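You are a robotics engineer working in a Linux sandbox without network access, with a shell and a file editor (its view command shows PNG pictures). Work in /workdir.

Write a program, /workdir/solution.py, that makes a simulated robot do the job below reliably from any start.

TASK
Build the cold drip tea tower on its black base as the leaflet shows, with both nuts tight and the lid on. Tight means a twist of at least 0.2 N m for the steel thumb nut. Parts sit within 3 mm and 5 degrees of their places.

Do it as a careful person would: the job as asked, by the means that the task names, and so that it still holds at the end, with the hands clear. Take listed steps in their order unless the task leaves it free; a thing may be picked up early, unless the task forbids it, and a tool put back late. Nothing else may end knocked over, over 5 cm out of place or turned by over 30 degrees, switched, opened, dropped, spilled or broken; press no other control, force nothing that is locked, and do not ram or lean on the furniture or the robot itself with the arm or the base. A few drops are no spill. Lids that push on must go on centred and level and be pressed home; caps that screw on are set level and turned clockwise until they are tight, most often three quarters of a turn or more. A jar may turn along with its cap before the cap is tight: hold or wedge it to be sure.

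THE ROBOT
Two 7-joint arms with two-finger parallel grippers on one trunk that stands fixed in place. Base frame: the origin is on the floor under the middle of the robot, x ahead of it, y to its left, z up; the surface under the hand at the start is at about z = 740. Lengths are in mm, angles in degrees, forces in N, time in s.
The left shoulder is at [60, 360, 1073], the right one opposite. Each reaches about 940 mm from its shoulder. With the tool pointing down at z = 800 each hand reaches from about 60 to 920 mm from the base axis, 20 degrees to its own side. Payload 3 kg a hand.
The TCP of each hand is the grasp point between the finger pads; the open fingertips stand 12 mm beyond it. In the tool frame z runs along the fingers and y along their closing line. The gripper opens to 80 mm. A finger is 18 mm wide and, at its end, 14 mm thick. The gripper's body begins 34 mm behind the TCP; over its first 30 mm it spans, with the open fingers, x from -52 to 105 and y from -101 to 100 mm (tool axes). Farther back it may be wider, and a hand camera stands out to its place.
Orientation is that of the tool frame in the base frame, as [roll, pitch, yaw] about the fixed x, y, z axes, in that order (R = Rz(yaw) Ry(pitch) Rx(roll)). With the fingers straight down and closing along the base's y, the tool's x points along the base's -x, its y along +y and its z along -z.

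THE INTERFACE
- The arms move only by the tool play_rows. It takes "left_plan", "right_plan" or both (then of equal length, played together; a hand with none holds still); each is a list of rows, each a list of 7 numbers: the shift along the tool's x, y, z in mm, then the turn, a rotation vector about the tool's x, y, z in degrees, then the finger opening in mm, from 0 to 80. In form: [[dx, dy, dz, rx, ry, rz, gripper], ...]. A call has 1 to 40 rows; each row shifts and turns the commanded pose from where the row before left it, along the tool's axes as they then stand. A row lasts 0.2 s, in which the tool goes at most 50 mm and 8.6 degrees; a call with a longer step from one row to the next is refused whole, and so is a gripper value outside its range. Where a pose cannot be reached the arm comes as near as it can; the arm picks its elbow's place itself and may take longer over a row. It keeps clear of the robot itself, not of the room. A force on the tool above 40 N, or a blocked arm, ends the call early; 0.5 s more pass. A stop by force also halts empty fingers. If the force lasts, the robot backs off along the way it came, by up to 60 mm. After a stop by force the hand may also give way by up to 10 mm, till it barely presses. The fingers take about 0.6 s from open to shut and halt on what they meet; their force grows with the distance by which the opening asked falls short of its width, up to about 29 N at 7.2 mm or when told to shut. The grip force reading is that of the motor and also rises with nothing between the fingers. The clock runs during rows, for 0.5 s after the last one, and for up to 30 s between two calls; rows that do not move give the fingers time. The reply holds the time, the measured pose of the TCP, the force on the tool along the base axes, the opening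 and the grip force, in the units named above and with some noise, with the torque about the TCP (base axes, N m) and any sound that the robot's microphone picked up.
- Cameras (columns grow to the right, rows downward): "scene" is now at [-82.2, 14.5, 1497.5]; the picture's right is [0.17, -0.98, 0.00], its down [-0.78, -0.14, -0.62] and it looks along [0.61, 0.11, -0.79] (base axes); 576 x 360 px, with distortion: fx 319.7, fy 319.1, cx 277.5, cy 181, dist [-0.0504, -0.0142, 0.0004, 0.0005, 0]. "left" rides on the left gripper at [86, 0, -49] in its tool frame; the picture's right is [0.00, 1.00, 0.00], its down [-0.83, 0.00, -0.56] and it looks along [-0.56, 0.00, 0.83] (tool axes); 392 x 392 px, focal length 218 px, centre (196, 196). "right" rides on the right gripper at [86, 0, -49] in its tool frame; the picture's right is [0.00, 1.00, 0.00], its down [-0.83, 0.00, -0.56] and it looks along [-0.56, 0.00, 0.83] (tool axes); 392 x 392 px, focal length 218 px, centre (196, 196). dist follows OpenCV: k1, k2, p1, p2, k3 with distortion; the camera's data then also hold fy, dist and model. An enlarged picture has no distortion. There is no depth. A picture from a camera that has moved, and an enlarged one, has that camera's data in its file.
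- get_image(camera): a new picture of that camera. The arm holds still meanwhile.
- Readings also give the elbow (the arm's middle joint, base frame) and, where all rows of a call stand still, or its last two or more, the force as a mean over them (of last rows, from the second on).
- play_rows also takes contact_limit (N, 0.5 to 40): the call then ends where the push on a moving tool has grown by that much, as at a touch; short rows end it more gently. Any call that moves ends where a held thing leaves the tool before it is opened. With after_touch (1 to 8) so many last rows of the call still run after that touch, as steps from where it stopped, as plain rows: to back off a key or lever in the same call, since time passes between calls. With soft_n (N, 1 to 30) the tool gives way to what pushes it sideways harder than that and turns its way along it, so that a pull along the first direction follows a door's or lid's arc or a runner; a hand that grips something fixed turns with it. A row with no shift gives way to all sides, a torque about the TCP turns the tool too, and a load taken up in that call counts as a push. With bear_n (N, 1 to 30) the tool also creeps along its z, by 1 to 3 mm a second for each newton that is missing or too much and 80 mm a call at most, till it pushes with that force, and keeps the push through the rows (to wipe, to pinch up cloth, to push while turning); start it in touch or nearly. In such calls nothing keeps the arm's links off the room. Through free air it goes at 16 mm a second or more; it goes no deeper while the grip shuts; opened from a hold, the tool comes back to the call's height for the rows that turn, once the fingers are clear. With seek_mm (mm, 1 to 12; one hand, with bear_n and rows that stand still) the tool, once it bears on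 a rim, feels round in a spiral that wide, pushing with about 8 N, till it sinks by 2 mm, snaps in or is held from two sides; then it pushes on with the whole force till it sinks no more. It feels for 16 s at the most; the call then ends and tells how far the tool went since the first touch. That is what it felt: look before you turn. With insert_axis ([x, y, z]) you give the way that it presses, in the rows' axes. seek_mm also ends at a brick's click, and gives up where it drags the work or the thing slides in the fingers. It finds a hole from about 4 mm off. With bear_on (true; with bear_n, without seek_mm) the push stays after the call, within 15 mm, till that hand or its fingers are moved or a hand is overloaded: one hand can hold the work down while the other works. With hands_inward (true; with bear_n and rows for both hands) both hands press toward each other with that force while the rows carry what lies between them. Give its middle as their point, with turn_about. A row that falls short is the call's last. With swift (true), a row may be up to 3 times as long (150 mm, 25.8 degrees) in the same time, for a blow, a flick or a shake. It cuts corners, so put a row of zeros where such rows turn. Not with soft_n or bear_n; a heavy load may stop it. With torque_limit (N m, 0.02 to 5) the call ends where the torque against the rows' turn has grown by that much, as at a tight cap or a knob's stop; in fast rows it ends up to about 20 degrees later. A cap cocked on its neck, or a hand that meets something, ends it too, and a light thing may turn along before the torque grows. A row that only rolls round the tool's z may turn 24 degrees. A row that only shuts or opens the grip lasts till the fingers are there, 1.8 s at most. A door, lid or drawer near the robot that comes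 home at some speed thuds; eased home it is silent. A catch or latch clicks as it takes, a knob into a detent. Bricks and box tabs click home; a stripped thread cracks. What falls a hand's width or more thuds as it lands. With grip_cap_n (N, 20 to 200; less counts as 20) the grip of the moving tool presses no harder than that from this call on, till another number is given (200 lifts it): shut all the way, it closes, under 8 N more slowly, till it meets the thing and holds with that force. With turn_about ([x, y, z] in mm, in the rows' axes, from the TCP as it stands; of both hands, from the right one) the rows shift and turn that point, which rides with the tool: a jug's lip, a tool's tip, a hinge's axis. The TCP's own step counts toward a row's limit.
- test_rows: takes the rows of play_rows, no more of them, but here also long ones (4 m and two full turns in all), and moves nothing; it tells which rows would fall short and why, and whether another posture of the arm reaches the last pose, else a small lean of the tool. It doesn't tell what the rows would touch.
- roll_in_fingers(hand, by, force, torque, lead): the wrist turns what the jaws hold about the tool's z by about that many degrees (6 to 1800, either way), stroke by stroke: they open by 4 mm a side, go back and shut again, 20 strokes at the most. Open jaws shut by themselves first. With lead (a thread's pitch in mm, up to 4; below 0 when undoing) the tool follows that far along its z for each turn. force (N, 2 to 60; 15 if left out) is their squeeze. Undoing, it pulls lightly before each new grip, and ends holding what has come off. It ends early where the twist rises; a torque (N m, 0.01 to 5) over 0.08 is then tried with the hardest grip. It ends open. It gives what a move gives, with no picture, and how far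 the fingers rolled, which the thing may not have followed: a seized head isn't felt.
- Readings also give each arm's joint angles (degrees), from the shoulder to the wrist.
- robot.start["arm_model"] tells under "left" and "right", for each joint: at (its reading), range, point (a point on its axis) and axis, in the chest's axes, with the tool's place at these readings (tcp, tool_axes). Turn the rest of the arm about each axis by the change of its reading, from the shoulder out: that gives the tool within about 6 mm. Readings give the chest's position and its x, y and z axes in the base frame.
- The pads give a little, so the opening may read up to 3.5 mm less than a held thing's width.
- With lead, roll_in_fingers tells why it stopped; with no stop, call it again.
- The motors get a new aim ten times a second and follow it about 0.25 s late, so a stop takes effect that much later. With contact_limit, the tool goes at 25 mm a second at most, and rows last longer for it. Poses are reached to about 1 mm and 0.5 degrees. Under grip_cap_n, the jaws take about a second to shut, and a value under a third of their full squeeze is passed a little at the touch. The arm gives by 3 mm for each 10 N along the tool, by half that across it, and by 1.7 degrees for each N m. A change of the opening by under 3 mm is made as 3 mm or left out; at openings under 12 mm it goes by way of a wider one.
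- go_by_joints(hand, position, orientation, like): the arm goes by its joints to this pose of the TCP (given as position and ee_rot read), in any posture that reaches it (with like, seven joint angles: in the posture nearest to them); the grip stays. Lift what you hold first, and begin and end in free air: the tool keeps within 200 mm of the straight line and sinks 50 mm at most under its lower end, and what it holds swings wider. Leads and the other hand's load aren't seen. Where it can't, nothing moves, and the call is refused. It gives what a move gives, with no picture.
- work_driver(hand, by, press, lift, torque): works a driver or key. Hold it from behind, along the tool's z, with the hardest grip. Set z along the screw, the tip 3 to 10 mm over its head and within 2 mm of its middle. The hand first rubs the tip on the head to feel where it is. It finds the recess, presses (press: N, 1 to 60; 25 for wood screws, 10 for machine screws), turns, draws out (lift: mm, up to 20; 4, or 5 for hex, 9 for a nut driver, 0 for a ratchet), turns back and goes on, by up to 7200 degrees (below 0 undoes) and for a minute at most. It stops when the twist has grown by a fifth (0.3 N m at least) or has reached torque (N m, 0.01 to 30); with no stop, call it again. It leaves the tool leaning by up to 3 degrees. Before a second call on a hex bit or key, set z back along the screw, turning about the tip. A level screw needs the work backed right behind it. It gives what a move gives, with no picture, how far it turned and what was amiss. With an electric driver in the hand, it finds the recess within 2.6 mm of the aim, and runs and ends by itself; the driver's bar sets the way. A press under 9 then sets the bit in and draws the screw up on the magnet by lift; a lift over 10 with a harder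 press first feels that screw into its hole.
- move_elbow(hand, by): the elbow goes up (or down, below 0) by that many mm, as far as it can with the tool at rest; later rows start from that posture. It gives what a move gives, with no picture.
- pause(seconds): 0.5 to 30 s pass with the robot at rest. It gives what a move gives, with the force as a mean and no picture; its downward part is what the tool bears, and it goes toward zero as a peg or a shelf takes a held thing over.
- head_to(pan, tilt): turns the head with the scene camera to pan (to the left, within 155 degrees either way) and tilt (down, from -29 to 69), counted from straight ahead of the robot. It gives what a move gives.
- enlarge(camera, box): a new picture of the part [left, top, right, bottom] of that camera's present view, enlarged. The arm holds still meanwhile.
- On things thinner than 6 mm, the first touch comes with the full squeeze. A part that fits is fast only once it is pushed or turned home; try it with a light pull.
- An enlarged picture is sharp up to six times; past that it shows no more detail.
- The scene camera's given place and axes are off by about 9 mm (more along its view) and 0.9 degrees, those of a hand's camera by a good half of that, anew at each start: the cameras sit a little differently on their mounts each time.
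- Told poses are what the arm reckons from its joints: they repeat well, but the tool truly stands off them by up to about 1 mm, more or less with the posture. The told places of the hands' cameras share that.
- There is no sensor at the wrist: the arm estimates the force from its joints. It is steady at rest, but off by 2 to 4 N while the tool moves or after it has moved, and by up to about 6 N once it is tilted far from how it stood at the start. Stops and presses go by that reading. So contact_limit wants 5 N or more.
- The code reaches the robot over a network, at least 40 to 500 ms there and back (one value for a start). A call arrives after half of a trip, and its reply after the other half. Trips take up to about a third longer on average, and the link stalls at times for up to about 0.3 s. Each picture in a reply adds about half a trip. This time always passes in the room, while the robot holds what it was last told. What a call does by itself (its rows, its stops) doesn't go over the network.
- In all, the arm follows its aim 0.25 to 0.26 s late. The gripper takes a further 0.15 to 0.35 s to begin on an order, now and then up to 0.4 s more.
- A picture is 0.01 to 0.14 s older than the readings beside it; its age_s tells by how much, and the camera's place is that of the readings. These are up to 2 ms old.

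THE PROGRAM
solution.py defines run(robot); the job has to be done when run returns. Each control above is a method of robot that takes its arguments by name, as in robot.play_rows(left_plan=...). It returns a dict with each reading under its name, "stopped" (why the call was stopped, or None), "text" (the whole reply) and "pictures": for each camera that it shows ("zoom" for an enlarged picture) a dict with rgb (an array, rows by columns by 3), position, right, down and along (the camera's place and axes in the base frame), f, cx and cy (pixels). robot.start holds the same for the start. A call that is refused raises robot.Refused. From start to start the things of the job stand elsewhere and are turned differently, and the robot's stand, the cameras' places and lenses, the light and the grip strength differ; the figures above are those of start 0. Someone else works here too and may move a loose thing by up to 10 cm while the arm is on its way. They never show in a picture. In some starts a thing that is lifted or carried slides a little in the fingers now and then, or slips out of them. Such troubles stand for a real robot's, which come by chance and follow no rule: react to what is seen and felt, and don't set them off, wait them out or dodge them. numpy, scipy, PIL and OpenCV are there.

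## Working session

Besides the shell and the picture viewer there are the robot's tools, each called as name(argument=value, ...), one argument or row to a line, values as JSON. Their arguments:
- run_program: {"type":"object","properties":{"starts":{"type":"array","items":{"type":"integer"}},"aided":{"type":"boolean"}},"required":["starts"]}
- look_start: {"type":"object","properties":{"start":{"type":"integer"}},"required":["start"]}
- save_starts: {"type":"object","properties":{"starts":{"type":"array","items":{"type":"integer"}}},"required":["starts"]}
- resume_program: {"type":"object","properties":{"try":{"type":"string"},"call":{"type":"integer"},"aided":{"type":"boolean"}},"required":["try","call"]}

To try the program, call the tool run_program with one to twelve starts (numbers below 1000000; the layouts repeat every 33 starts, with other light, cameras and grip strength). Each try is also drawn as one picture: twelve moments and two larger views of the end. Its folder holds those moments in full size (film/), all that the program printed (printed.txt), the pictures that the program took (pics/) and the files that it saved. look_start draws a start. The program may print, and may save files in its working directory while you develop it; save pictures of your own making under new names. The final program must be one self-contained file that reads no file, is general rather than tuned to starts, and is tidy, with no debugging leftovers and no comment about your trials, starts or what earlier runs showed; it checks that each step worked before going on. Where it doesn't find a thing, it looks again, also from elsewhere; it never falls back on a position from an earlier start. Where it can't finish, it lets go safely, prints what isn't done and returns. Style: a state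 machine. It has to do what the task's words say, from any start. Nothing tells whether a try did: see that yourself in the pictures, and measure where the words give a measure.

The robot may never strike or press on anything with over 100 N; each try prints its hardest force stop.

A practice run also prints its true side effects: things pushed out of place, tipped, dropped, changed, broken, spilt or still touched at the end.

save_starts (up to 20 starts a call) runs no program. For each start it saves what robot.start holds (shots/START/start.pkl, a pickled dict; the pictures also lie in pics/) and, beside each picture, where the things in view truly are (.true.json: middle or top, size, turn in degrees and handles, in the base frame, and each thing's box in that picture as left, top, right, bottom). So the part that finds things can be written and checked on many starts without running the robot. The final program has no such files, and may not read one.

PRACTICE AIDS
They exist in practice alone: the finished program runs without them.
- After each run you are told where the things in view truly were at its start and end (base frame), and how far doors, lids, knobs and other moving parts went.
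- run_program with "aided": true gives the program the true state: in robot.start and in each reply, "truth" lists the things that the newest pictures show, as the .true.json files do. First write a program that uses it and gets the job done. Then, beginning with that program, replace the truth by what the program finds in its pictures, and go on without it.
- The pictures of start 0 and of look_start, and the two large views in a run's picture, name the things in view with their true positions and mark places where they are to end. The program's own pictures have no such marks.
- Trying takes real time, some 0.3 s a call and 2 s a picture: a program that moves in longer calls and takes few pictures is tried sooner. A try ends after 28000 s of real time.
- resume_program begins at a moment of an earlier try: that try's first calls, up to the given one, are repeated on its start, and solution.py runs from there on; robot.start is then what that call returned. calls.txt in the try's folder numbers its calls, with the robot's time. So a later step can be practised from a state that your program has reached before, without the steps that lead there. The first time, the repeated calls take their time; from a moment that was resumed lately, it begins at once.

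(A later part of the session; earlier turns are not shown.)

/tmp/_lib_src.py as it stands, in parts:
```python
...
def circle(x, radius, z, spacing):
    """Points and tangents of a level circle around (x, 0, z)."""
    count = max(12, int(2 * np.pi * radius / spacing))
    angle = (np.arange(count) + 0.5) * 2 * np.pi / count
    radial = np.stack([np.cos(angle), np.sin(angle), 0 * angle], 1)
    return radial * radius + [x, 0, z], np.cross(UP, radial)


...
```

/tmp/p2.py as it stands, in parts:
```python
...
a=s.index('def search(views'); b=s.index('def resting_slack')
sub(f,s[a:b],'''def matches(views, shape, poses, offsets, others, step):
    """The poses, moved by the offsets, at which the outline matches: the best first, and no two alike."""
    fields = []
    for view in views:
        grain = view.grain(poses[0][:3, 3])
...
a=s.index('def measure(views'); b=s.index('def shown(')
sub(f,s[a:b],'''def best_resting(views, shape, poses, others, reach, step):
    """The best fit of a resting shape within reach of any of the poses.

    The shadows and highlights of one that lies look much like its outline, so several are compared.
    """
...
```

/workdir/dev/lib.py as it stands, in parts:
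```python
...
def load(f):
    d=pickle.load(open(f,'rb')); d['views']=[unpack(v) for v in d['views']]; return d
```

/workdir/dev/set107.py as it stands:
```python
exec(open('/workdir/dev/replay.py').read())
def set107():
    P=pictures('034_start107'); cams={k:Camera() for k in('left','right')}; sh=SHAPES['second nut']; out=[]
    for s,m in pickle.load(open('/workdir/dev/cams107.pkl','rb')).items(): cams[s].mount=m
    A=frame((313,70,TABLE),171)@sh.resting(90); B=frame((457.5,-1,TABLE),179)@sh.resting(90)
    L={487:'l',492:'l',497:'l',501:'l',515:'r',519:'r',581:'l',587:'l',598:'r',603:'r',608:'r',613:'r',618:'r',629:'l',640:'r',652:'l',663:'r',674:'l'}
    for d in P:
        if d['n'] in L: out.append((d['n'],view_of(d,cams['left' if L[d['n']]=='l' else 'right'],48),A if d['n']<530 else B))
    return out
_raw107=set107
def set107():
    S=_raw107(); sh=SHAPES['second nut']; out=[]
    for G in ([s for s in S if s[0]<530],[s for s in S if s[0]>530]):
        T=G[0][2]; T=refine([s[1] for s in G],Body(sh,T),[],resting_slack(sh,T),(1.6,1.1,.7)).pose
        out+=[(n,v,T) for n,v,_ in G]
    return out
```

```bash
cd /workdir && cat src/c_vision.py
```

```text
# ---------------------------------------------------------------------------------------------
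# Pictures
# ---------------------------------------------------------------------------------------------

# A colour is a stretch in (log red/green, log blue/green) counted from the table's own colour,
# with a tolerance, and a range of log brightness counted from the table's.
COLOURS = {
    "table": ((0.0, 0.0), (0.01, -0.01), 0.035, (-0.9, 0.4)),
    "amber": ((0.56, -0.45), (0.80, -1.30), 0.12, (-1.6, 0.4)),
    "green": ((-0.28, -0.33), (-0.45, -0.50), 0.12, (-1.4, 0.3)),
    "blue": ((-0.12, 0.25), (-0.34, 0.42), 0.09, (-1.2, 0.4)),
    "walnut": ((0.20, 0.01), (0.50, -0.28), 0.08, (-1.3, 0.1)),
    "pale": ((0.14, -0.17), (0.23, -0.38), 0.055, (-0.35, 0.8)),
    "brass": ((0.08, -0.15), (0.35, -1.10), 0.11, (-1.3, 1.0)),
    "steel": ((0.075, 0.04), (0.0, 0.18), 0.035, (-0.5, 1.2)),
    "paper": ((0.075, 0.03), (0.11, 0.02), 0.04, (-0.5, 0.8)),
    "black": ((0.05, 0.10), (0.12, 0.03), 0.06, (-2.5, -0.45)),
}
TABLE_TINT = (0.01, -0.19)

Marks = namedtuple("Marks", "points planes noise worth")


def sample(image, pixels):
    """The image at pixel coordinates (whose whole numbers are pixel corners); 0 outside it."""
    flat = (pixels.reshape(-1, 2) - 0.5).astype(np.float32)
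    padded = np.zeros((len(flat) // 256 + 1, 256, 2), np.float32)
    padded.reshape(-1, 2)[:len(flat)] = flat
    values = cv2.remap(image, padded, None, cv2.INTER_LINEAR, borderMode=cv2.BORDER_CONSTANT)
    return values.reshape(-1, *image.shape[2:])[:len(flat)].reshape(*pixels.shape[:-1], *image.shape[2:])


class Camera:
    """A camera's calibration: how its true pose and colours differ from the told ones."""

    def __init__(self):
        self.mount = np.eye(4)      # the true pose in the frame of the told one
        self.offsets = []           # of the told pose from the one that the tool's readings give
        self.tints = [TABLE_TINT]
        self.glare = []             # of each picture, the share that is blown out to white

    @property
    def dazzled(self):
        return sum(self.glare) > 0.15 * len(self.glare)

    def nominal_pose(self, told):
        if not self.offsets:
            return told
        offset = np.median(self.offsets, axis=0)
        return pose_of(told[:3, 3] - offset[:3], rotation(-offset[3:]) @ told[:3, :3])


class View:
    """One picture, with its geometry, its colours and its edges."""

    def __init__(self, picture, camera):
        self.rgb, self.camera = picture["rgb"], camera
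        axes = np.array([picture["right"], picture["down"], picture["along"]], float).T
        self.told = pose_of(picture["position"], Rotation.from_matrix(axes).as_matrix())
        self.focal = np.array([picture["f"], picture.get("fy", picture["f"])])
        self.centre = np.array([picture["cx"], picture["cy"]])
        self.radial = picture.get("dist", (0, 0))[:2]
        self.size = np.array(self.rgb.shape[1::-1])
        self.riders = []            # bodies that ride with the camera, in its nominal frame
        self.cache = {}
        camera.glare.append(np.mean(self.rgb >= 250))
        self.place()

    def place(self):
        self.nominal = self.camera.nominal_pose(self.told)
        self.pose = self.nominal @ self.camera.mount
        self.eye = self.pose[:3, 3]

    def blockers(self, bodies):
        return [Body(body.shape, self.nominal @ body.pose) for body in self.riders] + list(bodies)

    def project(self, points):
        local = (points - self.eye) @ self.pose[:3, :3]
        flat = local[..., :2] / np.maximum(local[..., 2:], 1.0)
        if any(self.radial):
            square = np.minimum((flat ** 2).sum(-1, keepdims=True), 2.0)
            flat = flat * (1 + self.radial[0] * square + self.radial[1] * square ** 2)
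        return np.clip(self.centre + self.focal * flat, -2e4, 2e4)

    def contains(self, pixels, border=0.0):
        return ((pixels > border) & (pixels < self.size - border)).all(-1)

    def grain(self, points):
        """The width of a pixel at these points."""
        return (points - self.eye) @ self.pose[:3, 2] / self.focal[0]

    def tones(self):
        """Tint and brightness of each pixel, counted from those of the table."""
        logs = np.log(cv2.GaussianBlur(self.rgb.astype(np.float32), (0, 0), 0.8) + 4)
        tones = np.dstack([logs[..., 0] - logs[..., 1], logs[..., 2] - logs[..., 1], logs.mean(2)])
        pixels = tones[::3, ::3].reshape(-1, 3)
        pixels = pixels[pixels[:, 2] > 4.2]
        known = self.camera.tints[1:]
        tint = np.median(known or self.camera.tints, axis=0)
        if len(known) < 3:
            near = pixels[length(pixels[:, :2] - tint) < 0.11]
            greenest = near[near[:, 0] <= np.percentile(near[:, 0], 30)] if len(near) > 50 else near
            tint = np.median(greenest[:, :2], axis=0) if len(greenest) else tint
        for _ in range(4):
            table = pixels[length(pixels[:, :2] - tint) < 0.03]
            if len(table) < 0.08 * self.size.prod() / 9:
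                return tones - np.float32([*np.median(known or self.camera.tints, axis=0), 4.8])
            tint = table[:, :2].mean(0)
        self.camera.tints.append(tint)
        return tones - np.float32([*tint, np.median(table[:, 2])])

    def colour(self, name):
        """For each pixel, from 0 to 1, how well it has that colour."""
        if name not in self.cache:
            light = self.tones[..., 2]
            if name == "hole":
                self.cache[name] = np.clip((cv2.dilate(light, np.ones((9, 9))) - light - 0.3) / 0.6, 0, 1)
            elif name == "edge":
                self.cache[name] = np.clip(length(np.dstack(self.slopes(0.9))) / 8 - 0.5, 0, 1)
            else:
                start, end, tolerance, (darkest, brightest) = COLOURS[name]
                tint, along = self.tones[..., :2] - start, np.subtract(end, start)
                share = np.clip(tint @ along / (along @ along), 0, 1)
                miss = length(tint - share[..., None] * along) / tolerance
                miss += np.maximum(0, np.maximum(darkest - light, light - brightest)) / 0.15
                self.cache[name] = np.exp(-miss ** 3 / 2).astype(np.float32)
        return self.cache[name]

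    def slopes(self, blur):
        """The three channels' gradients along the picture's x and y."""
        smooth = cv2.GaussianBlur(self.rgb.astype(np.float32), (0, 0), blur)
        return [cv2.Sobel(smooth, cv2.CV_32F, dx, 1 - dx, scale=blur / 8) for dx in (1, 0)]

    def directions(self, blur):
        """For each pixel, the edge's direction as a doubled angle, weighted from 0 to 1."""
        gx, gy = self.slopes(max(0.7, blur / 2))
        xx, yy, xy = (gx * gx).sum(2), (gy * gy).sum(2), (gx * gy).sum(2)
        doubled = np.dstack([xx - yy, 2 * xy]) / (xx + yy + 9.0)[..., None]
        return cv2.GaussianBlur(doubled, (0, 0), max(0.5, blur / 2))

    def outline(self, body, others):
        """The body's edge points that this picture should show, with their normals in it."""
        points, tangents = outline_of(body, self.eye, self.blockers(others))
        pixels = self.project(points)
        seen = self.contains(pixels, 3)
        along = unit(self.project(points[seen] + 0.01 * tangents[seen]) - pixels[seen])
        return points[seen], np.stack([-along[:, 1], along[:, 0]], 1)

    def share(self, body, others):
        """How much of the body's outline this picture should show, from 0 to 1."""
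        if not self.contains(self.project(body.pose[:3, 3]), -100):
            return 0.0
        return len(self.outline(body, others)[0]) / len(outline_of(body, self.eye, [])[0])

    def marks(self, body, others, reach):
        """The picture's edges within reach of the body's outline, and how many were looked for.

        Each mark is a point of the body and the plane through the eye, in the camera's axes,
        in which the picture shows it.  Marks are worth more where few edges run their way.
        """
        points, normals = self.outline(body, others)
        if len(points) < 5:
            return Marks(np.zeros((0, 3)), np.zeros((0, 3)), np.zeros(0), np.zeros(0)), 0
        if "slopes" not in self.cache:
            self.cache["slopes"] = self.slopes(0.9)
        grain, pixels = self.grain(points), self.project(points)
        width = np.maximum(reach / grain, 1.5)[:, None]
        steps = np.linspace(-1.3, 1.3, 2 * int(min(width.max() * 2, 40)) + 5)
        probes = pixels[:, None] + (width * steps)[..., None] * normals[:, None]
        gx, gy = (sample(image, probes) for image in self.cache["slopes"])
        nx, ny = normals[:, None, :1], normals[:, None, 1:]
        across, along = length(gx * nx + gy * ny), length(gy * nx - gx * ny)
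        peak = (across[:, 1:-1] >= across[:, 2:]) & (across[:, 1:-1] > across[:, :-2])
        peak &= (across > 1.5 * along + 1.2)[:, 1:-1]
        merit = peak * np.sqrt(across[:, 1:-1]) * np.exp(-0.5 * steps[1:-1] ** 2)
        rows, best = np.arange(len(points)), merit.argmax(1) + 1
        a, b, c = (across[rows, best + shift] for shift in (-1, 0, 1))
        fine = np.clip(0.5 * (a - c) / np.minimum(a - 2 * b + c, -1e-6), -1, 1)
        found = pixels + normals * width * (steps[best] + fine * (steps[1] - steps[0]))[:, None]
        rays = (found - self.centre) / self.focal
        planes = unit(np.column_stack([normals, -(normals * rays).sum(1)]))
        good = (merit.max(1) > 0) & self.contains(found, 2)
        noise = np.hypot(0.3 * grain, 0.08) * np.sqrt(1 + 16 / np.maximum(b, 1) ** 2)
        spread = normals.T @ normals / len(points) + 0.05 * np.eye(2)
        worth = (normals @ np.linalg.inv(spread) * normals).sum(1)
        own = apply(inverse(body.pose), points)
        return Marks(own[good], planes[good], noise[good], 0.55 * worth[good]), len(points)

    def free_mask(self, others):
        """1 where none of the other bodies covers the picture."""
        mask = np.ones(self.rgb.shape[:2], np.float32)
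        for body in self.blockers(others):
            for hull in body.shape.hulls:
                corners = apply(body.pose, hull)
                corners = corners[self.grain(corners) > 0.02]
                if len(corners) > 2:
                    cv2.fillConvexPoly(mask, cv2.convexHull(self.project(corners).astype(np.int32)), 0.0)
        return cv2.erode(mask, np.ones((7, 7)))


# ---------------------------------------------------------------------------------------------
# Measuring a thing by its outline
# ---------------------------------------------------------------------------------------------

Fit = namedtuple("Fit", "pose quality")
Sighting = namedtuple("Sighting", "view marks weight")


def misses(marks, view, pose):
    """How far each mark's point lies off its plane, and how that changes as the body moves."""
    planes = marks.planes @ view.pose[:3, :3].T
    miss = ((apply(pose, marks.points) - view.eye) * planes).sum(1)
    local = planes @ pose[:3, :3]
    return miss, np.hstack([local, np.radians(np.cross(marks.points, local))])


def trust(marks, miss, reach):
    """The marks' weights: stray ones count little, and neighbours share their errors."""
    scale = np.maximum(reach / 3, 1.5 * marks.noise)
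    return 1 / (marks.noise ** 2 * (1 + (miss / scale) ** 2) ** 2 * 4)


def refine(views, body, others, slack, reaches=(2.0, 1.2, 0.7), prior=None):
    """Fits a body's pose to the pictures.

    slack is a 6 x 6 matrix whose columns are the motions, in the body's own axes, by which it
    is likely to be off the prior pose.  The quality is the share of its outline that was seen.
    """
    prior = body.pose if prior is None else prior
    pose = body.pose
    for reach in reaches:
        found = [view.marks(Body(body.shape, pose), others, reach) for view in views]
        for _ in range(4):
            away = inverse(prior) @ pose
            state = np.linalg.pinv(slack) @ np.r_[away[:3, 3], rotation_vector(away[:3, :3])]
            normal, pull = np.eye(6), -state
            for view, (marks, _) in zip(views, found):
                miss, change = misses(marks, view, pose)
                change, weight = change @ slack, trust(marks, miss, reach)
                normal += change.T @ (change * weight[:, None])
                pull -= change.T @ (miss * weight)
            pose = pose @ motion(slack @ np.linalg.solve(normal, pull))
    hits = sum(marks.worth[abs(misses(marks, view, pose)[0]) < 0.25 + 2 * marks.noise].sum()
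               for view, (marks, _) in zip(views, found))
    return Fit(pose, hits / max(30, sum(count for _, count in found)))


def search(views, shape, poses, offsets, others, step):
    """The poses, moved by the offsets, at which the outline matches: the best first, and no two alike."""
    fields = []
    for view in views:
        grain = view.grain(poses[0][:3, 3])
        fields.append(view.directions(min(12.0, 0.7 * step / max(grain, 0.01))))
    scores = np.zeros((len(poses), len(offsets)))
    for pose, total in zip(poses, scores):
        count = 0
        for view, field in zip(views, fields):
            points, normals = view.outline(Body(shape, pose), others)
            stride = len(points) // 160 + 1
            points, (nx, ny) = points[::stride], normals[::stride].T
            if len(points):
                seen = sample(field, view.project(points + offsets[:, None]))
                total += seen[..., 0] @ (nx * nx - ny * ny) + seen[..., 1] @ (2 * nx * ny)
                count += len(points)
        total /= max(count, 20)
    while scores.max() > -np.inf:
        turn, shift = np.unravel_index(scores.argmax(), scores.shape)
        yield shifted(poses[turn], offsets[shift])
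        alike = [apart(pose, poses[turn])[1] < 20 for pose in poses]
        scores[np.ix_(alike, length(offsets - offsets[shift]) < 3.1 * step)] = -np.inf


def resting_slack(shape, pose, side=5.0, height=0.4, turn=3.0, tilt=0.03):
    """The slack of a thing that rests on something level."""
    to_own = np.kron(np.eye(2), pose[:3, :3].T)
    turns = shape.symmetry is not None or posture(pose) == 1
    return to_own @ np.diag([side, side, height, tilt, tilt, turn if turns else 0.0])


def best_resting(views, shape, poses, others, reach, step):
    """The best fit of a resting shape within reach of any of the poses.

    The shadows and highlights of one that lies look much like its outline, so several are compared.
    """
    offsets = grid(span(reach, step), span(reach, step), [0])
    count = max(16 // len(views), 2) if posture(poses[0]) == 1 else 1
    fits = [refine(views, Body(shape, rough), others, resting_slack(shape, rough),
                   (1.6 * step, 1.1 * step, 0.7))
            for rough in itertools.islice(search(views, shape, poses, offsets, others, step), count)]
    return max(fits, key=lambda fit: fit.quality)


def measure(views, body, others, reach=6.0, turn=6.0):
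    """Looks for a resting body within reach of where it is thought to be, and measures it."""
    shape, pose = body
    if posture(pose) == 1 or shape.symmetry in (180, 360):
        yaws = span(turn, 1.5)
    else:
        yaws = span((shape.symmetry or 0) / 2, 5.0)
    poses = [turned_by(pose, yaw) for yaw in yaws]
    return best_resting(views, shape, poses, others, reach, max(1.0, reach / 9))


def shown(views, body, others, share=0.6):
    """Whether one of the pictures should show that share of the body's outline."""
    return any(view.share(body, others) > share for view in views)


def clearest(views, body, others, count):
    """The pictures that show most of the body, and show it largest."""
    merits = [view.share(body, others) ** 2 / max(view.grain(body.pose[:3, 3]), 0.2) for view in views]
    return [views[index] for index in np.argsort(merits)[::-1][:count] if merits[index] > 0]


def measure_fallen(views, shape, point, others, reach=27.0):
    """For each way in which the shape can rest, its best fit near the point."""
    views, fits = clearest(views, Body(shape, frame(point)), others, 4), []
    step = min(3.0, max(shape.radius / 15, reach / 18))
    for angle in shape.leans if views else ():
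        lies = 0 < angle < 180
        yaws = np.arange(0, 180, 7.5) if lies or shape.symmetry == 180 else [0.0]
        for flip in (0, 180) if lies else (0,):
            poses = [frame(point, flip + yaw) @ shape.resting(angle) for yaw in yaws]
            rough = best_resting(views, shape, poses, others, reach, step).pose
            fits.append(measure(views, Body(shape, rough), others, 4.0))
    return [fit for fit in fits if shown(views, Body(shape, fit.pose), others)
            and overlap(Body(shape, fit.pose), others) < shape.radius / 3]


def measure_held(view, load):
    """Measures the pose, in the tool's frame, of a body in the fingers; it may have slid."""
    shape, held = load
    turn, offset = held[:3, :3].T, held[:3, 3]
    to_own = np.block([[turn, turn @ np.radians(np.cross(np.eye(3), offset)).T], [0 * turn, turn]])

    def fitted(pose, slide):
        slack = to_own @ np.diag([slide, 0.5, slide, 0.4, slide, 0.6])
        return refine([view], Body(shape, pose), [], slack, (1.8, 1.1, 0.7))

    best = fitted(view.tool @ held, 0.6)
    for aside, swing, step in ((5, 12, 1.0), (16, 64, 1.5)):
        offsets = grid(span(aside, step), [0], np.arange(-aside, 14 + aside, step)) @ view.tool[:3, :3].T
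        poses = [view.tool @ frame(pitch=pitch) @ held for pitch in span(swing, 3 * step)]
        fit = fitted(next(search([view], shape, poses, offsets, [], step)), 3.0)
        best = fit if fit.quality > best.quality + 0.06 else best
        if best.quality > 0.6:
            break
    return Fit(inverse(view.tool) @ best.pose, best.quality)


def colour_match(views, body, others=()):
    """How well the body's own colours show where it is thought to be, from 0 to 1."""
    total, weights = 0.0, 1e-6
    for view in views:
        mask = view.free_mask(others)
        for colour, points, weight in body.shape.patches:
            if colour != "hole" and (weight > 0) != (colour == "table"):
                pixels = view.project(apply(body.pose, points))
                free = sample(mask, pixels)
                total += weight * (sample(view.colour(colour), pixels) * free).mean()
                weights += max(weight, 0) * free.mean()
    return total / weights


def bareness(views, body, others):
    """From -1 to 1, how much of what shows around a body is bare table."""
    shape, total, seen = body.shape, 0.0, 0.0
    ring = disc(shape.radius + 14, TABLE, shape.radius + 2) + apply(body.pose, shape.middle) * [1, 1, 0]
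    for view in clearest(views, body, others, 4):
        pixels = view.project(ring)
        free = sample(view.free_mask([body, *others]), pixels)
        total += ((2 * sample(view.colour("table"), pixels) - 1) * free).mean()
        seen += free.mean()
    return total / max(seen, 0.3)


def sight_base(view, guess, reach):
    """Fits the bare base to one picture of a camera whose mount is not yet known."""
    poses = [guess @ frame(yaw=yaw) for yaw in span(6, 2.0)]
    offsets = grid(span(reach, 2.5), span(reach, 2.5), span(10, 5.0))
    pose = next(search([view], ROUGH_BASE, poses, offsets, [], 2.5))
    slack = np.diag([8.0, 8.0, 8.0, 1.0, 1.0, 3.0])
    pose = refine([view], Body(ROUGH_BASE, pose), [], slack, (6.0, 4.0, 2.5)).pose
    fit = refine([view], Body(SHAPES["base"], pose), [], slack, (2.0, 1.2, 0.8))
    marks = view.marks(Body(SHAPES["base"], fit.pose), [], 0.8)[0]
    return fit, Sighting(view, marks, trust(marks, misses(marks, view, fit.pose)[0], 0.8))


def calibrate(camera, sightings, base):
    """Finds the camera's mount from its sightings of the base.

    Returns the base's pose, and the median miss in the sighting that agrees least.
    """
    spread = np.array([8.0, 8.0, 8.0, 0.8, 0.8, 0.8, 50.0, 50.0, 10.0])
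    for _ in range(6):
        state = np.r_[camera.mount[:3, 3], rotation_vector(camera.mount[:3, :3]), 0, 0, 0]
        normal, pull, worst = np.diag(spread ** -2), -state / spread ** 2, 0.0
        for view, marks, weight in sightings:
            view.place()
            miss, change = misses(marks, view, base)
            local = apply(inverse(view.pose) @ base, marks.points)
            own = -np.hstack([marks.planes, np.radians(np.cross(local, marks.planes))])
            # The arm's own error differs a little from view to view; it is solved for and dropped.
            columns = np.hstack([own, change[:, [0, 1, 5]], own * [0.25, 0.25, 0.25, 0.04, 0.04, 0.04]])
            block, side = columns.T @ (columns * weight[:, None]), -columns.T @ (miss * weight)
            gain = block[:9, 9:] @ np.linalg.inv(block[9:, 9:] + np.eye(6))
            normal += block[:9, :9] - gain @ block[9:, :9]
            pull += side[:9] - gain @ side[9:]
            worst = max(worst, float(np.median(abs(miss))))
        step = np.linalg.solve(normal, pull)
        camera.mount = camera.mount @ motion(step[:6])
        base = base @ frame((step[6], step[7], 0), step[8])
    return base, worst


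# ---------------------------------------------------------------------------------------------
# Finding things by their colours
# ---------------------------------------------------------------------------------------------

class Chart:
    """The colours that some pictures show at each height over a stretch of the table."""

    def __init__(self, views, others, low=(170, -560), high=(1080, 640), cell=2.0):
        self.views, self.cell, self.low = views, cell, np.array(low, float)
        xs, ys = np.arange(low[0], high[0], cell), np.arange(low[1], high[1], cell)
        self.cells = grid(xs, ys).reshape(len(xs), len(ys), 2)
        self.masks = [view.free_mask(others) for view in views]
        self.layers = {}

    def layer(self, colour, height):
        if (colour, height) not in self.layers:
            points = np.dstack([self.cells, np.full(self.cells.shape[:2], TABLE + height)])
            total = 0.0
            for view, mask in zip(self.views, self.masks):
                total += sample(np.dstack([view.colour(colour) * mask, mask]), view.project(points))
            self.layers[colour, height] = total[..., 0] / np.maximum(total[..., 1], 0.5)
        return self.layers[colour, height]

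    def scores(self, patches):
        score = 0.0
        for colour, points, weight in patches:
            half = int(abs(points[:, :2]).max() / self.cell) + 1
            kernel = np.zeros((2 * half + 1, 2 * half + 1), np.float32)
            np.add.at(kernel, tuple(np.rint(points[:, :2] / self.cell).astype(int).T + half), 1 / len(points))
            layer = self.layer(colour, int(round(points[:, 2].mean() / 2)) * 2)
            score += weight * cv2.filter2D(layer, -1, kernel, borderType=cv2.BORDER_CONSTANT)
        return score / sum(weight for _, _, weight in patches if weight > 0)

    def peaks(self, score, count, allowed, least):
        """The indices of the best few cells that lie apart from each other."""
        score = np.where(allowed(self.cells), score, -1) if allowed else score.copy()
        for _ in range(count):
            index = np.unravel_index(score.argmax(), score.shape)
            if score[index] > least:
                yield index
            score[length(self.cells - self.cells[index]) < 30] = -1

    def candidates(self, shape, count, allowed=None):
        """The places where the colours of the standing shape match best, as fits."""
        yaws = np.arange(0, shape.symmetry, 6.0) if (shape.symmetry or 0) > 30 else [0.0]
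        scores = np.dstack([self.scores([(colour, apply(frame(yaw=yaw), points), weight)
                                         for colour, points, weight in shape.patches]) for yaw in yaws])
        return [Fit(frame([*self.cells[index], TABLE], yaws[scores[index].argmax()]), scores[index].max())
                for index in self.peaks(scores.max(2), count, allowed, 0.15)]

    def blobs(self, shape, count, allowed=None):
        """The points of the table where the shape's colour shows, with bare table around it."""
        height = min(shape.middle[2], abs(shape.corners[:, 0]).max()) * 0.7
        inside = self.scores([(shape.colour, disc(0.7 * shape.radius, height), 1.0)])
        around = self.scores([("table", disc(shape.radius + 25, height, shape.radius + 10), 1.0)])
        return [np.array([*self.cells[index], TABLE])
                for index in self.peaks(inside * (0.1 + around), count, allowed, 0.03)]
```

```bash
cd /workdir && cat src/b_shapes.py; sed -n 1,125p src/a_geometry.py
```

```text
# ---------------------------------------------------------------------------------------------
# Shapes: what the things look like and how much room they take
# ---------------------------------------------------------------------------------------------

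def circle(x, radius, z, spacing):
    """Points and tangents of a level circle around (x, 0, z)."""
    count = max(12, int(2 * np.pi * radius / spacing))
    angle = (np.arange(count) + 0.5) * 2 * np.pi / count
    radial = np.stack([np.cos(angle), np.sin(angle), 0 * angle], 1)
    return radial * radius + [x, 0, z], np.cross(UP, radial)


def segment(start, end, spacing):
    start, end = np.array(start, float), np.array(end, float)
    count = max(2, int(length(end - start) / spacing))
    share = (np.arange(count)[:, None] + 0.5) / count
    return start + share * (end - start), np.tile(unit(end - start), (count, 1))


def disc(outer, z, inner=0.0, x=0.0):
    points = grid(span(outer, 1.5), span(outer, 1.5), [z])
    radius = length(points[:, :2])
    return points[(radius >= inner) & (radius <= outer)] + [x, 0, 0]


def oblong(half_x, half_y, z, rim=None, hole=0.0):
    points = grid(span(half_x, 2.0), span(half_y, 2.0), [z])
    keep = length(points[:, :2]) >= hole
    if rim:
        keep &= (abs(points[:, 0]) > half_x - rim) | (abs(points[:, 1]) > half_y - rim)
    return points[keep]


class Shape:
    """Upright cylinders and boxes, the edges that they show, and patches of colour."""

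    def __init__(self, symmetry=None, spacing=2.0, colour=None, leans=(0,), steady=0):
        self.symmetry = symmetry    # the turn about z that leaves it alike; None if it is round
        self.spacing = spacing      # of the points along its edges
        self.colour = colour        # what gives it away however it lies
        self.leans = leans          # those in which it can rest on the table
        self.steady = steady        # tipped by this much, it falls back safely
        self.edges, self.walls, self.cylinders, self.boxes, self.patches = [], [], [], [], []

    def rim(self, radius, z, x=0.0):
        self.edges.append(circle(x, radius, z, self.spacing))
        return self

    def polygon(self, corners):
        for start, end in zip(corners, np.roll(corners, 1, axis=0)):
            self.edges.append(segment(start, end, self.spacing))
        return self

    def turned(self, profile, x=0.0, rounded=0.0):
        """Adds a body of revolution, as (radius, z) from the foot up; a rounded foot shows higher."""
        for radius, z in profile:
            self.rim(radius, max(z, rounded), x)
        for (r0, z0), (r1, z1) in zip(profile, profile[1:]):
            if z1 > z0:
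                self.walls.append((x, r0, z0, r1, z1))
                steps = int(abs(r1 - r0) / 2.5) + 1
                radii, levels = np.linspace(r0, r1, steps + 1), np.linspace(z0, z1, steps + 1)
                self.cylinders += [(x, min(radii[i:i + 2]), levels[i], levels[i + 1]) for i in range(steps)]
        return self

    def cylinder(self, radius, low, high):
        self.cylinders.append((0.0, radius, low, high))
        return self

    def prism(self, radius, sides, low, high):
        angle = (np.arange(sides) + 0.5) * 2 * np.pi / sides
        for z in (low, high):
            self.polygon(np.stack([radius * np.cos(angle), radius * np.sin(angle), 0 * angle + z], 1))
        flats = radius * np.cos(np.pi / sides)
        self.walls.append((0.0, (radius + flats) / 2, low, (radius + flats) / 2, high))
        return self.cylinder(flats, low, high)

    def box(self, low, high, edges=False):
        self.boxes.append((np.minimum(low, high).astype(float), np.maximum(low, high).astype(float)))
        if edges:
            for z in (low[2], high[2]):
                self.polygon([(low[0], low[1], z), (high[0], low[1], z), (high[0], high[1], z),
                              (low[0], high[1], z)])
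        return self

    def patch(self, colour, points, weight):
        """Says that these points have a colour or, with a weight below 0, that they lack it."""
        self.patches.append((colour, points, weight))
        return self

    def resting(self, angle):
        """Its pose when it leans by the angle, with its middle over the origin and its underside at 0."""
        pose = frame(pitch=angle)
        underside = min((z * pose[2, 2] - radius * abs(pose[2, 0]) for _, radius, *ends in self.cylinders
                         for z in ends), default=0.0)
        return shifted(pose, [-pose[0, 2] * self.middle[2], 0, -underside])

    def aligned(self, pose, other):
        """The pose that looks like the given one and whose y axis is nearest to another's."""
        angle = bearing(pose[:3, :3].T @ other[:3, 1]) - 90
        return pose @ frame(yaw=angle - wrapped(angle, self.symmetry) if self.symmetry else angle)

    def hides(self, eye, points, margin=-0.1):
        """Which of the points lie behind the shape as seen from the eye."""
        ray = eye - points
        ray[abs(ray) < 1e-6] = 1e-6
        hidden = np.zeros(len(points), bool)
        for low, high in self.boxes:
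            a, b = (low - margin - points) / ray, (high + margin - points) / ray
            hidden |= np.maximum(np.minimum(a, b).max(1), 0) < np.minimum(np.maximum(a, b).min(1), 1)
        for x, radius, low, high in self.cylinders:
            a, b = (low - margin - points[:, 2]) / ray[:, 2], (high + margin - points[:, 2]) / ray[:, 2]
            first, last = np.maximum(np.minimum(a, b), 0), np.minimum(np.maximum(a, b), 1)
            offset = points[:, :2] - [x, 0]
            nearest = np.clip(-(offset * ray[:, :2]).sum(1) / (ray[:, :2] ** 2).sum(1), first, last)
            hidden |= (first < last) & (length(offset + nearest[:, None] * ray[:, :2]) < radius + margin)
        return hidden

    def outline(self, eye):
        """Points and tangents of the edges and flanks that the eye sees."""
        curves = list(self.edges)
        for x, r0, z0, r1, z1 in self.walls:
            offset = eye[:2] - [x, 0]
            cosine = (r0 + (r1 - r0) * (eye[2] - z0) / (z1 - z0)) / max(length(offset), 1e-6)
            if abs(cosine) < 1 and z1 - z0 > 3:
                for angle in np.radians(bearing(offset)) + np.array([1, -1]) * np.arccos(cosine):
                    c, s = np.cos(angle), np.sin(angle)
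                    curves.append(segment((x + r0 * c, r0 * s, z0), (x + r1 * c, r1 * s, z1), self.spacing))
        points, tangents = (np.vstack(part) for part in zip(*curves))
        seen = ~self.hides(eye, points)
        return points[seen], tangents[seen]

    def distance(self, points):
        """How far the points are from the shape; below 0 inside it."""
        best = np.full(points.shape[:-1], np.inf)
        for low, high in self.boxes:
            gap = np.maximum(low - points, points - high)
            best = np.minimum(best, length(np.maximum(gap, 0)) + np.minimum(gap.max(-1), 0))
        for x, radius, low, high in self.cylinders:
            side = np.hypot(points[..., 0] - x, points[..., 1]) - radius
            end = np.maximum(low - points[..., 2], points[..., 2] - high)
            best = np.minimum(best, np.hypot(np.maximum(side, 0), np.maximum(end, 0))
                              + np.minimum(np.maximum(side, end), 0))
        return best

    def hulls(self):
        """The corner points of each solid."""
        return ([grid(*zip(low, high)) for low, high in self.boxes]
                + [np.vstack([circle(x, radius, z, 12.0)[0] for z in (low, high)])
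                   for x, radius, low, high in self.cylinders])

    def corners(self):
        return np.vstack(self.hulls)

    def middle(self):
        return UP * self.corners[:, 2].max() / 2

    def radius(self):
        return length(self.corners - self.middle).max()

    def spins(self):
        """Turns about its own axis that leave it alike."""
        return np.array([frame(yaw=yaw) for yaw in range(0, 360, self.symmetry or 6)])

    def cloud(self):
        """Small spheres (x, y, z, radius) that stand for the shape as an obstacle."""
        spheres = []
        for low, high in self.boxes:
            axes = [np.linspace(a, b, int((b - a) / 22) + 2) for a, b in zip(low, high)]
            spheres.append(grid(axes[0], axes[1], [high[2]], [0]))
        for x, radius, low, high in self.cylinders:
            if radius < 10:
                spheres.append(grid([x], [0], np.arange(high - radius / 2, low - radius, -radius), [radius]))
            else:
                for z in np.arange(high, low, -20):
                    rim = circle(x, radius, z, 10.0)[0]
                    spheres.append(np.column_stack([rim, np.zeros(len(rim))]))
        return np.vstack(spheres)


POST_X = 64.0
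PLATE_TOP, RING_TOP, LOWER_SHOULDER, UPPER_SHOULDER, POST_TOP = 24.0, 31.5, 104.0, 196.0, 224.0
SHELF_THICKNESS = 14.0
SPIGOT, GREEN_FLOOR, GREEN_HEIGHT, BLUE_HEIGHT = 22.0, 27.0, 76.3, 92.4
LID_PLUG = 8.0


def base_shape(plate_edges):
    shape = Shape(180, 2.5).box((-90, -60, 0), (90, 60, PLATE_TOP), plate_edges)
    shape.rim(34, RING_TOP).rim(29, RING_TOP)
    for x in (-POST_X, POST_X):
        shape.turned([(9, PLATE_TOP), (9, LOWER_SHOULDER), (7, LOWER_SHOULDER), (7, UPPER_SHOULDER),
                      (4, UPPER_SHOULDER), (4, POST_TOP - 1.5), (3, POST_TOP)], x)
    around = oblong(112, 82, 12, rim=10)
    return (shape.patch("black", oblong(84, 54, PLATE_TOP, hole=38), 0.6)
            .patch("brass", disc(33, RING_TOP, 30), 0.4).patch("black", around, -0.5))


def shelf_shape(colour, middle_hole, post_hole):
    top = SHELF_THICKNESS
    shape = Shape(180, 2.5, colour).box((-82, -29, 0), (82, 29, top), edges=True).rim(middle_hole, top)
    shape.rim(post_hole, top, -POST_X).rim(post_hole, top, POST_X)
    return (shape.patch(colour, oblong(79, 26, top, hole=middle_hole + 3), 1.0)
            .patch(colour, disc(middle_hole - 6, top), -0.25)
            .patch(colour, oblong(98, 45, top, rim=8), -0.7))


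def glass_shape(colour, radius, spigot_radius, shoulder, height):
    on_spigot = np.degrees(np.arctan2(SPIGOT, radius - spigot_radius))
    shape = Shape(colour=colour, leans=(0, on_spigot, 90, 180), steady=6)
    shape.turned([(spigot_radius, 0), (spigot_radius, shoulder), (radius, shoulder), (radius, height)],
                 rounded=0.8)
    return (shape.rim(radius - 3, height).patch(colour, disc(radius - 2, shoulder + 6), 0.5)
            .patch(colour, disc(radius - 2, height - 6), 0.5).patch("table", disc(8, SPIGOT / 2), -0.5)
            .patch(colour, disc(radius + 26, 50, radius + 16), -0.4))


def flask_shape():
    shape = Shape(colour="amber", leans=(0, 90, 180), steady=12)
    shape.turned([(27.9, 0), (27.9, 46), (18, 60.4), (18, 66)], rounded=1.0).rim(15, 66)
    return (shape.patch("amber", disc(26, 2), 0.4).patch("amber", disc(26, 44), 0.4)
            .patch("amber", disc(17, 66), 0.2).patch("amber", disc(54, 30, 44), -0.5))


def sieve_shape():
    shape = Shape(spacing=1.5, colour="edge", leans=(0, 106), steady=20)
    shape.turned([(20.6, 0), (21.8, 1.5), (21.8, 5.2), (3, 5.2), (3, 39.8), (7, 39.8), (7, 55.6), (5, 57.6)])
    return (shape.patch("steel", disc(21, 5.2), 0.8).patch("steel", disc(5, 58), 0.2)
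            .patch("table", disc(36, 5.2, 27), 0.5))


def nut_shape():
    shape = Shape(30, 1.0, "edge", leans=(0, 47, 90, 180), steady=16)
    shape.turned([(8, 0), (8, 5)]).prism(13, 12, 5, 16).rim(4.3, 0).rim(4.3, 16)
    return (shape.patch("steel", disc(12, 16, 6), 0.7).patch("hole", disc(3, 16), 0.4)
            .patch("table", disc(28, 10, 20), 0.4))


def lid_shape():
    shape = Shape(spacing=1.5, colour="walnut", leans=(0, 137), steady=56)
    shape.turned([(25, 0), (25, LID_PLUG), (29.4, LID_PLUG), (29.4, 12)])
    shape.turned([(9, 14.4), (9, 29.5), (7, 32.5)]).cylinder(15, 12, 13.5)
    return (shape.patch("walnut", disc(27, 12), 1.0).patch("walnut", disc(46, 12, 36), -1.0)
            .patch("table", disc(46, 12, 36), 0.3))


def leaflet_shape():
    """A board that leans back from its front edge, and the stand behind it."""
    def front(z):
        return -96 + z * 150 / 265

    def across(z, xs):
        return grid(xs, front(z) + span(6, 3.0), [z])

    shape = Shape(360, 12.0).polygon([(-210, -96, 0), (210, -96, 0), (210, 54, 265), (-210, 54, 265)])
    shape.box((-214, -100, -1), (214, 96, -0.5))
    for z in np.arange(1, 13) * 265 / 12:
        shape.box((-210, front(z), z - 22), (210, front(z) + (60 if z < 200 else 3), z))
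    for z in (20, 95, 170, 245):
        shape.patch("paper", across(z, span(204, 3.0)), 0.25).patch("table", across(z, span(204, 3.0)), -0.25)
        shape.patch("paper", across(z, np.r_[-240:-222:3, 222:240:3]), -0.1)
    return (shape.patch("table", across(0, span(204, 3.0)) - [0, 20, 0], 0.3)
            .patch("paper", across(295, span(204, 3.0)), -0.3))


ROUGH_BASE = base_shape(plate_edges=True)
SHAPES = {
    "base": base_shape(plate_edges=False),
    "leaflet": leaflet_shape(),
    "flask": flask_shape(),
    "dark shelf": shelf_shape("walnut", 19, 8),
    "green glass": glass_shape("green", 25.95, 17.9, 22.9, GREEN_HEIGHT),
    "sieve": sieve_shape(),
    "pale shelf": shelf_shape("pale", 16, 4.75),
    "first nut": nut_shape(),
    "second nut": nut_shape(),
    "blue glass": glass_shape("blue", 28.9, 15, 23.5, BLUE_HEIGHT),
    "lid": lid_shape(),
}

HOUSING = Shape().box((-20, -103, -112), (20, 103, -34))
PALM = (Shape().box((-20, -103, -112), (20, 103, -34)).cylinder(32, -112, -90).cylinder(45, -170, -112)
        .box((-52, -17, -110), (-28, 17, -46))      # the box opposite the camera
        .box((73, -14, -88), (110, 14, -50))        # the camera
        .box((25, -6, -100), (80, 6, -74))          # its bracket
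        .box((-28, -92, -160), (28, 92, -112)))     # the handle on the wrist, on either side


@functools.lru_cache(maxsize=None)
def finger_shape(opening):
    shape = Shape()
    for side in (-1, 1):
        for half_x, inner, outer, back, front in ((9, 0, 14.5, -6, 12), (10, 6, 21, -15, -6),
                                                  (10.5, 11, 27, -34, -15)):
            shape.box((-half_x, side * (opening / 2 + inner), back),
                      (half_x, side * (opening / 2 + outer), front))
    return shape


Body = namedtuple("Body", "shape pose")


def outline_of(body, eye, others):
    """Points and tangents of the body's edges that the others do not hide from the eye."""
    points, tangents = body.shape.outline(apply(inverse(body.pose), eye))
    points, tangents = apply(body.pose, points), tangents @ body.pose[:3, :3].T
    for other in others:
        back = inverse(other.pose)
        seen = ~other.shape.hides(apply(back, eye), apply(back, points), 0.0)
        points, tangents = points[seen], tangents[seen]
    return points, tangents


class Tower(Shape):
    """The base and the parts in it, to be measured as one."""

    def __init__(self, bodies):
        super().__init__(180)
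        self.bodies = [Body(shape, inverse(bodies[0].pose) @ pose) for shape, pose in bodies]
        self.patches = SHAPES["base"].patches

    def outline(self, eye):
        curves = [outline_of(body, eye, [other for other in self.bodies if other is not body])
                  for body in self.bodies]
        return tuple(np.vstack(part) for part in zip(*curves))


def corners_of(*bodies):
    return np.vstack([apply(body.pose, body.shape.corners) for body in bodies])


def overlap(body, others):
    """How deep the body's edges reach into the others."""
    points = apply(body.pose, np.vstack([points for points, _ in body.shape.edges]))
    gaps = [other.shape.distance(apply(inverse(other.pose), points)).min() for other in others]
    return -min(gaps, default=0)


def lowest(poses, corners):
    """For each pose, the height of the lowest of the corners that ride on it."""
    return (poses[..., 2, :3] @ corners.T).min(-1) + poses[..., 2, 3]


def cloud_of(bodies):
    clouds = [np.column_stack([apply(body.pose, body.shape.cloud[:, :3]), body.shape.cloud[:, 3]])
              for body in bodies]
    return np.vstack(clouds + [np.zeros((0, 4))])


"""Builds the cold drip tea tower in the order of its leaflet.

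The job is a state machine (class Builder).  Parts are found by colour, measured by fitting
their outlines to the hand cameras' pictures, and moved along paths that are checked against a
model of both the arm and the things on the table.  Lengths are in mm, angles in degrees.
"""
import enum
import functools
import itertools
from collections import Counter, namedtuple

import cv2
import numpy as np
from scipy.spatial.transform import Rotation

TABLE = 740.0
UP = np.array([0.0, 0.0, 1.0])


class Trouble(Exception):
    """A step did not work as it should."""


# ---------------------------------------------------------------------------------------------
# Poses: 4 x 4 matrices
# ---------------------------------------------------------------------------------------------

def rotation(vector):
    return Rotation.from_rotvec(vector, degrees=True).as_matrix()


def rotation_vector(matrix):
    return Rotation.from_matrix(matrix).as_rotvec(degrees=True)


def pose_of(position, axes):
    pose = np.zeros(np.shape(position)[:-1] + (4, 4))
    pose[..., :3, :3], pose[..., :3, 3], pose[..., 3, 3] = axes, position, 1
    return pose


def frame(position=(0, 0, 0), yaw=0.0, pitch=0.0, roll=0.0):
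    return pose_of(position, Rotation.from_euler("xyz", [roll, pitch, yaw], degrees=True).as_matrix())


def inverse(pose):
    return pose_of(-pose[:3, :3].T @ pose[:3, 3], pose[:3, :3].T)


def apply(pose, points):
    return np.asarray(points) @ pose[:3, :3].T + pose[:3, 3]


def shifted(pose, offset):
    return pose_of(pose[..., :3, 3] + offset, pose[..., :3, :3])


def motion(six):
    """The pose made of a shift (the first three numbers) and a rotation vector."""
    return pose_of(six[:3], rotation(six[3:]))


def length(vectors):
    return np.linalg.norm(vectors, axis=-1)


def unit(vectors):
    return vectors / np.maximum(length(vectors), 1e-9)[..., None]


def bearing(vector):
    return float(np.degrees(np.arctan2(vector[1], vector[0])))


def wrapped(angle, period=360.0):
    return (angle + period / 2) % period - period / 2


def lean(pose):
    """The angle between a pose's z axis and the vertical."""
    return float(np.degrees(np.arccos(np.clip(pose[2, 2], -1, 1))))


def apart(first, second):
    """The distance and the angle between two poses."""
    between = inverse(first) @ second
    return float(length(between[:3, 3])), float(length(rotation_vector(between[:3, :3])))


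def posture(pose):
    """0 for a thing that stands, 1 for one that lies, 2 for one that is upside down."""
    return int(lean(pose) > 10) + int(lean(pose) > 170)


def turned_by(pose, yaw):
    """The pose turned about the vertical through its origin."""
    return pose_of(pose[:3, 3], rotation(yaw * UP) @ pose[:3, :3])


def span(reach, step):
    count = int(reach / step)
    return np.arange(-count, count + 1) * step


def grid(*axes):
    return np.stack(np.meshgrid(*axes, indexing="ij"), -1).reshape(-1, len(axes)).astype(float)


POINTING_DOWN = frame(pitch=180)


def tool_pose(position, yaw, tilt=0.0):
    """Fingers down, with the camera looking towards yaw; tilt leans the fingers that way."""
    return frame(position, yaw, -tilt) @ POINTING_DOWN


def way_out(tools):
    """The steepest direction in which each finger stays in its own plane."""
    return unit(UP - tools[..., 2:3, 1] * tools[..., :3, 1])


def backed(tools, way):
    return shifted(tools, np.asarray(way)[..., None] * way_out(tools))
```

```bash
cd /workdir && cat dev/lib.py | head -70; cat dev/t53.py; cat dev/t54.py; cat > dev/t55.py <<'E'
import pickle,glob,numpy as np,cv2
im=np.full((900,1400,3),255,np.uint8)
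for k,s in enumerate((107,111,112,113,114,115,116,117)):
    fs=sorted(glob.glob(f'/workdir/runs/035_start{s}/s*_choose.pkl'))
    ox,oy=(k%4)*350,(k//4)*450
    P=lambda p:(int(ox+175-p[1]/4),int(oy+400-p[0]/4))
    for i,f in enumerate(fs):
        d=pickle.load(open(f,'rb')); t=d['table'].reshape(-1,2)
        cv2.polylines(im,[np.int32([P(p) for p in t])],True,(255,0,0) if i==0 else (0,0,255),2 if i==0 else 1)
        for n,p in d['places'].items(): cv2.circle(im,P(p[:2,3]),2,(0,140,0),-1)
    cv2.putText(im,str(s),(ox+10,oy+30),0,0.8,(0,0,0),2)
cv2.imwrite('/workdir/v/a.png',im)
E
python3 dev/t55.py
```

```text
import pickle,json,time,sys,glob,os
_src=''.join(open(f).read()+'\n' for f in sorted(glob.glob('/workdir/src/*.py')))
open('/tmp/_lib_src.py','w').write(_src)
exec(compile(_src,'/tmp/_lib_src.py','exec'))
np.set_printoptions(precision=2,suppress=True,linewidth=200)
NAMES={'tea tower base':'base','amber tea flask':'flask','green leaf glass':'green glass','blue water glass':'blue glass','dark lower shelf':'dark shelf','pale upper shelf':'pale shelf','leaf sieve':'sieve','wooden tower lid':'lid','steel thumb nut':'first nut','tea tower leaflet':'leaflet'}
def truth_of(things):
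    T={}
    for t in things:
        n=NAMES.get(t['name'])
        if n is None: continue
        if n in T: n='second nut'
        T[n]=frame([*t['centre'][:2],t['centre'][2]-t['size'][2]/2],t['yaw'])
    return T
def shot(i):
    s=pickle.load(open(f'/workdir/shots/{i%33}/start.pkl','rb'))
    return s,truth_of(json.load(open(f'/workdir/shots/{i%33}/pics/000_scene.true.json'))['things'])
def overlay(view, bodies, others=(), scale=2, colours=((255,0,255),(0,255,255),(255,255,0),(255,0,0))):
    im=cv2.resize(view.rgb,None,fx=scale,fy=scale,interpolation=cv2.INTER_CUBIC).copy()
    for k,b in enumerate(bodies):
        pts,_=view.outline(b,[o for o in list(others)+list(bodies) if o is not b])
        for u,v in view.project(pts)*scale:
            cv2.circle(im,(int(u*8-4),int(v*8-4)),6,colours[k%len(colours)],-1,cv2.LINE_AA,3)
    return im
def sheet(images,out,cols=3,size=520):
    from PIL import Image
    rows=(len(images)+cols-1)//cols
    W=Image.new('RGB',(cols*size,rows*size))
    for k,im in enumerate(images):
        im=Image.fromarray(im); s=size/max(im.size); im=im.resize((int(im.width*s),int(im.height*s)),Image.LANCZOS)
        W.paste(im,((k%cols)*size,(k//cols)*size))
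    W.save(out)
def topview(places,extra=(),title=''):
    im=np.full((700,700,3),255,np.uint8)
    def px(p): return np.stack([350-(p[...,1]-50)*0.7,700-(p[...,0]-100)*0.7],-1)
    for n,p in places.items():
        for h in SHAPES[n].hulls:
            cv2.polylines(im,[cv2.convexHull(px(apply(p,h)).astype(np.int32))],True,(0,0,0),1)
        cv2.putText(im,n,tuple(px(p[:3,3]).astype(int).tolist()),0,0.45,(200,0,0),1)
    for b in extra:
        for h in b.shape.hulls:
            cv2.polylines(im,[cv2.convexHull(px(apply(b.pose,h)).astype(np.int32))],True,(0,0,255),1)
    for y in (360,-360): cv2.circle(im,tuple(px(np.array([60,y])).astype(int).tolist()),int(800*0.7),(0,160,0),1)
    cv2.putText(im,title,(5,20),0,0.7,(0,0,0),2)
    return im
def unpack(d):
    cam=Camera(); cam.mount=d['mount']; cam.tints=list(d['tints'])
    t=d['told']; v=View(dict(rgb=d['rgb'],right=t[:3,0],down=t[:3,1],along=t[:3,2],position=t[:3,3],f=d['focal'][0],cx=d['centre'][0],cy=d['centre'][1]),cam)
    v.nominal=d['nominal']; v.pose=v.nominal@cam.mount; v.eye=v.pose[:3,3]; v.tool=d['tool']
    v.riders=[Body(s,inverse(CAMERA_MOUNT)) for s in (HOUSING,finger_shape(round(d['width'])))]
    return v
def load(f):
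    d=pickle.load(open(f,'rb')); d['views']=[unpack(v) for v in d['views']]; return d
"survey set (dumps only) and close-up set"
exec(open('/workdir/dev/fallen_set.py').read().split("    for run,k,name,lo,hi")[0])
for i,(tag,name,V,P,built,xy) in enumerate(dumps()):
    sc=Scene(); sc.places,sc.built=P,built; sc.find_table(V); t=time.time()
    ok=sc.find(name,V,fallen=True)
    if ok:
        b=sc.body(name); mid=apply(b.pose,b.shape.middle)[:2]; print(tag,name,len(V),'found',mid.round(),'true',xy.round(),f'L{lean(b.pose):.0f} b{bearing(b.pose[:3,2]):.0f}',f'{time.time()-t:.0f}s',flush=True)
    else: print(tag,name,len(V),'NOT FOUND',xy,flush=True)
exec(open('/workdir/dev/set107.py').read())
sh=SHAPES['second nut']; S=set107()
for off in ((3.3,-2.4),(-1,1.7),(-6,-5)):
    t=time.time(); res=[]
    for n,v,T in S:
        sc=Scene(); sc.places['second nut']=frame(np.r_[apply(T,sh.middle)[:2]+off,TABLE]); ok=sc.inspect('second nut',[v]); p=sc.places['second nut']
        res.append('-' if not ok else 'n' if p[:3,2]@T[:3,2]<0.97 else 'Y' if length((p-T)[:3,3])<2.5 else 'o')
    print(''.join(res),f'{(time.time()-t)/len(S):.1f}s',flush=True)
out=[]
for n,v,T in S:
    sc=Scene(); sc.places['second nut']=shifted(T,(1,-1,0)); ok=sc.confirm('second nut',[v]); out.append(round(apart(sc.places['second nut'],T)[0],1) if ok else None)
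print(out)
```

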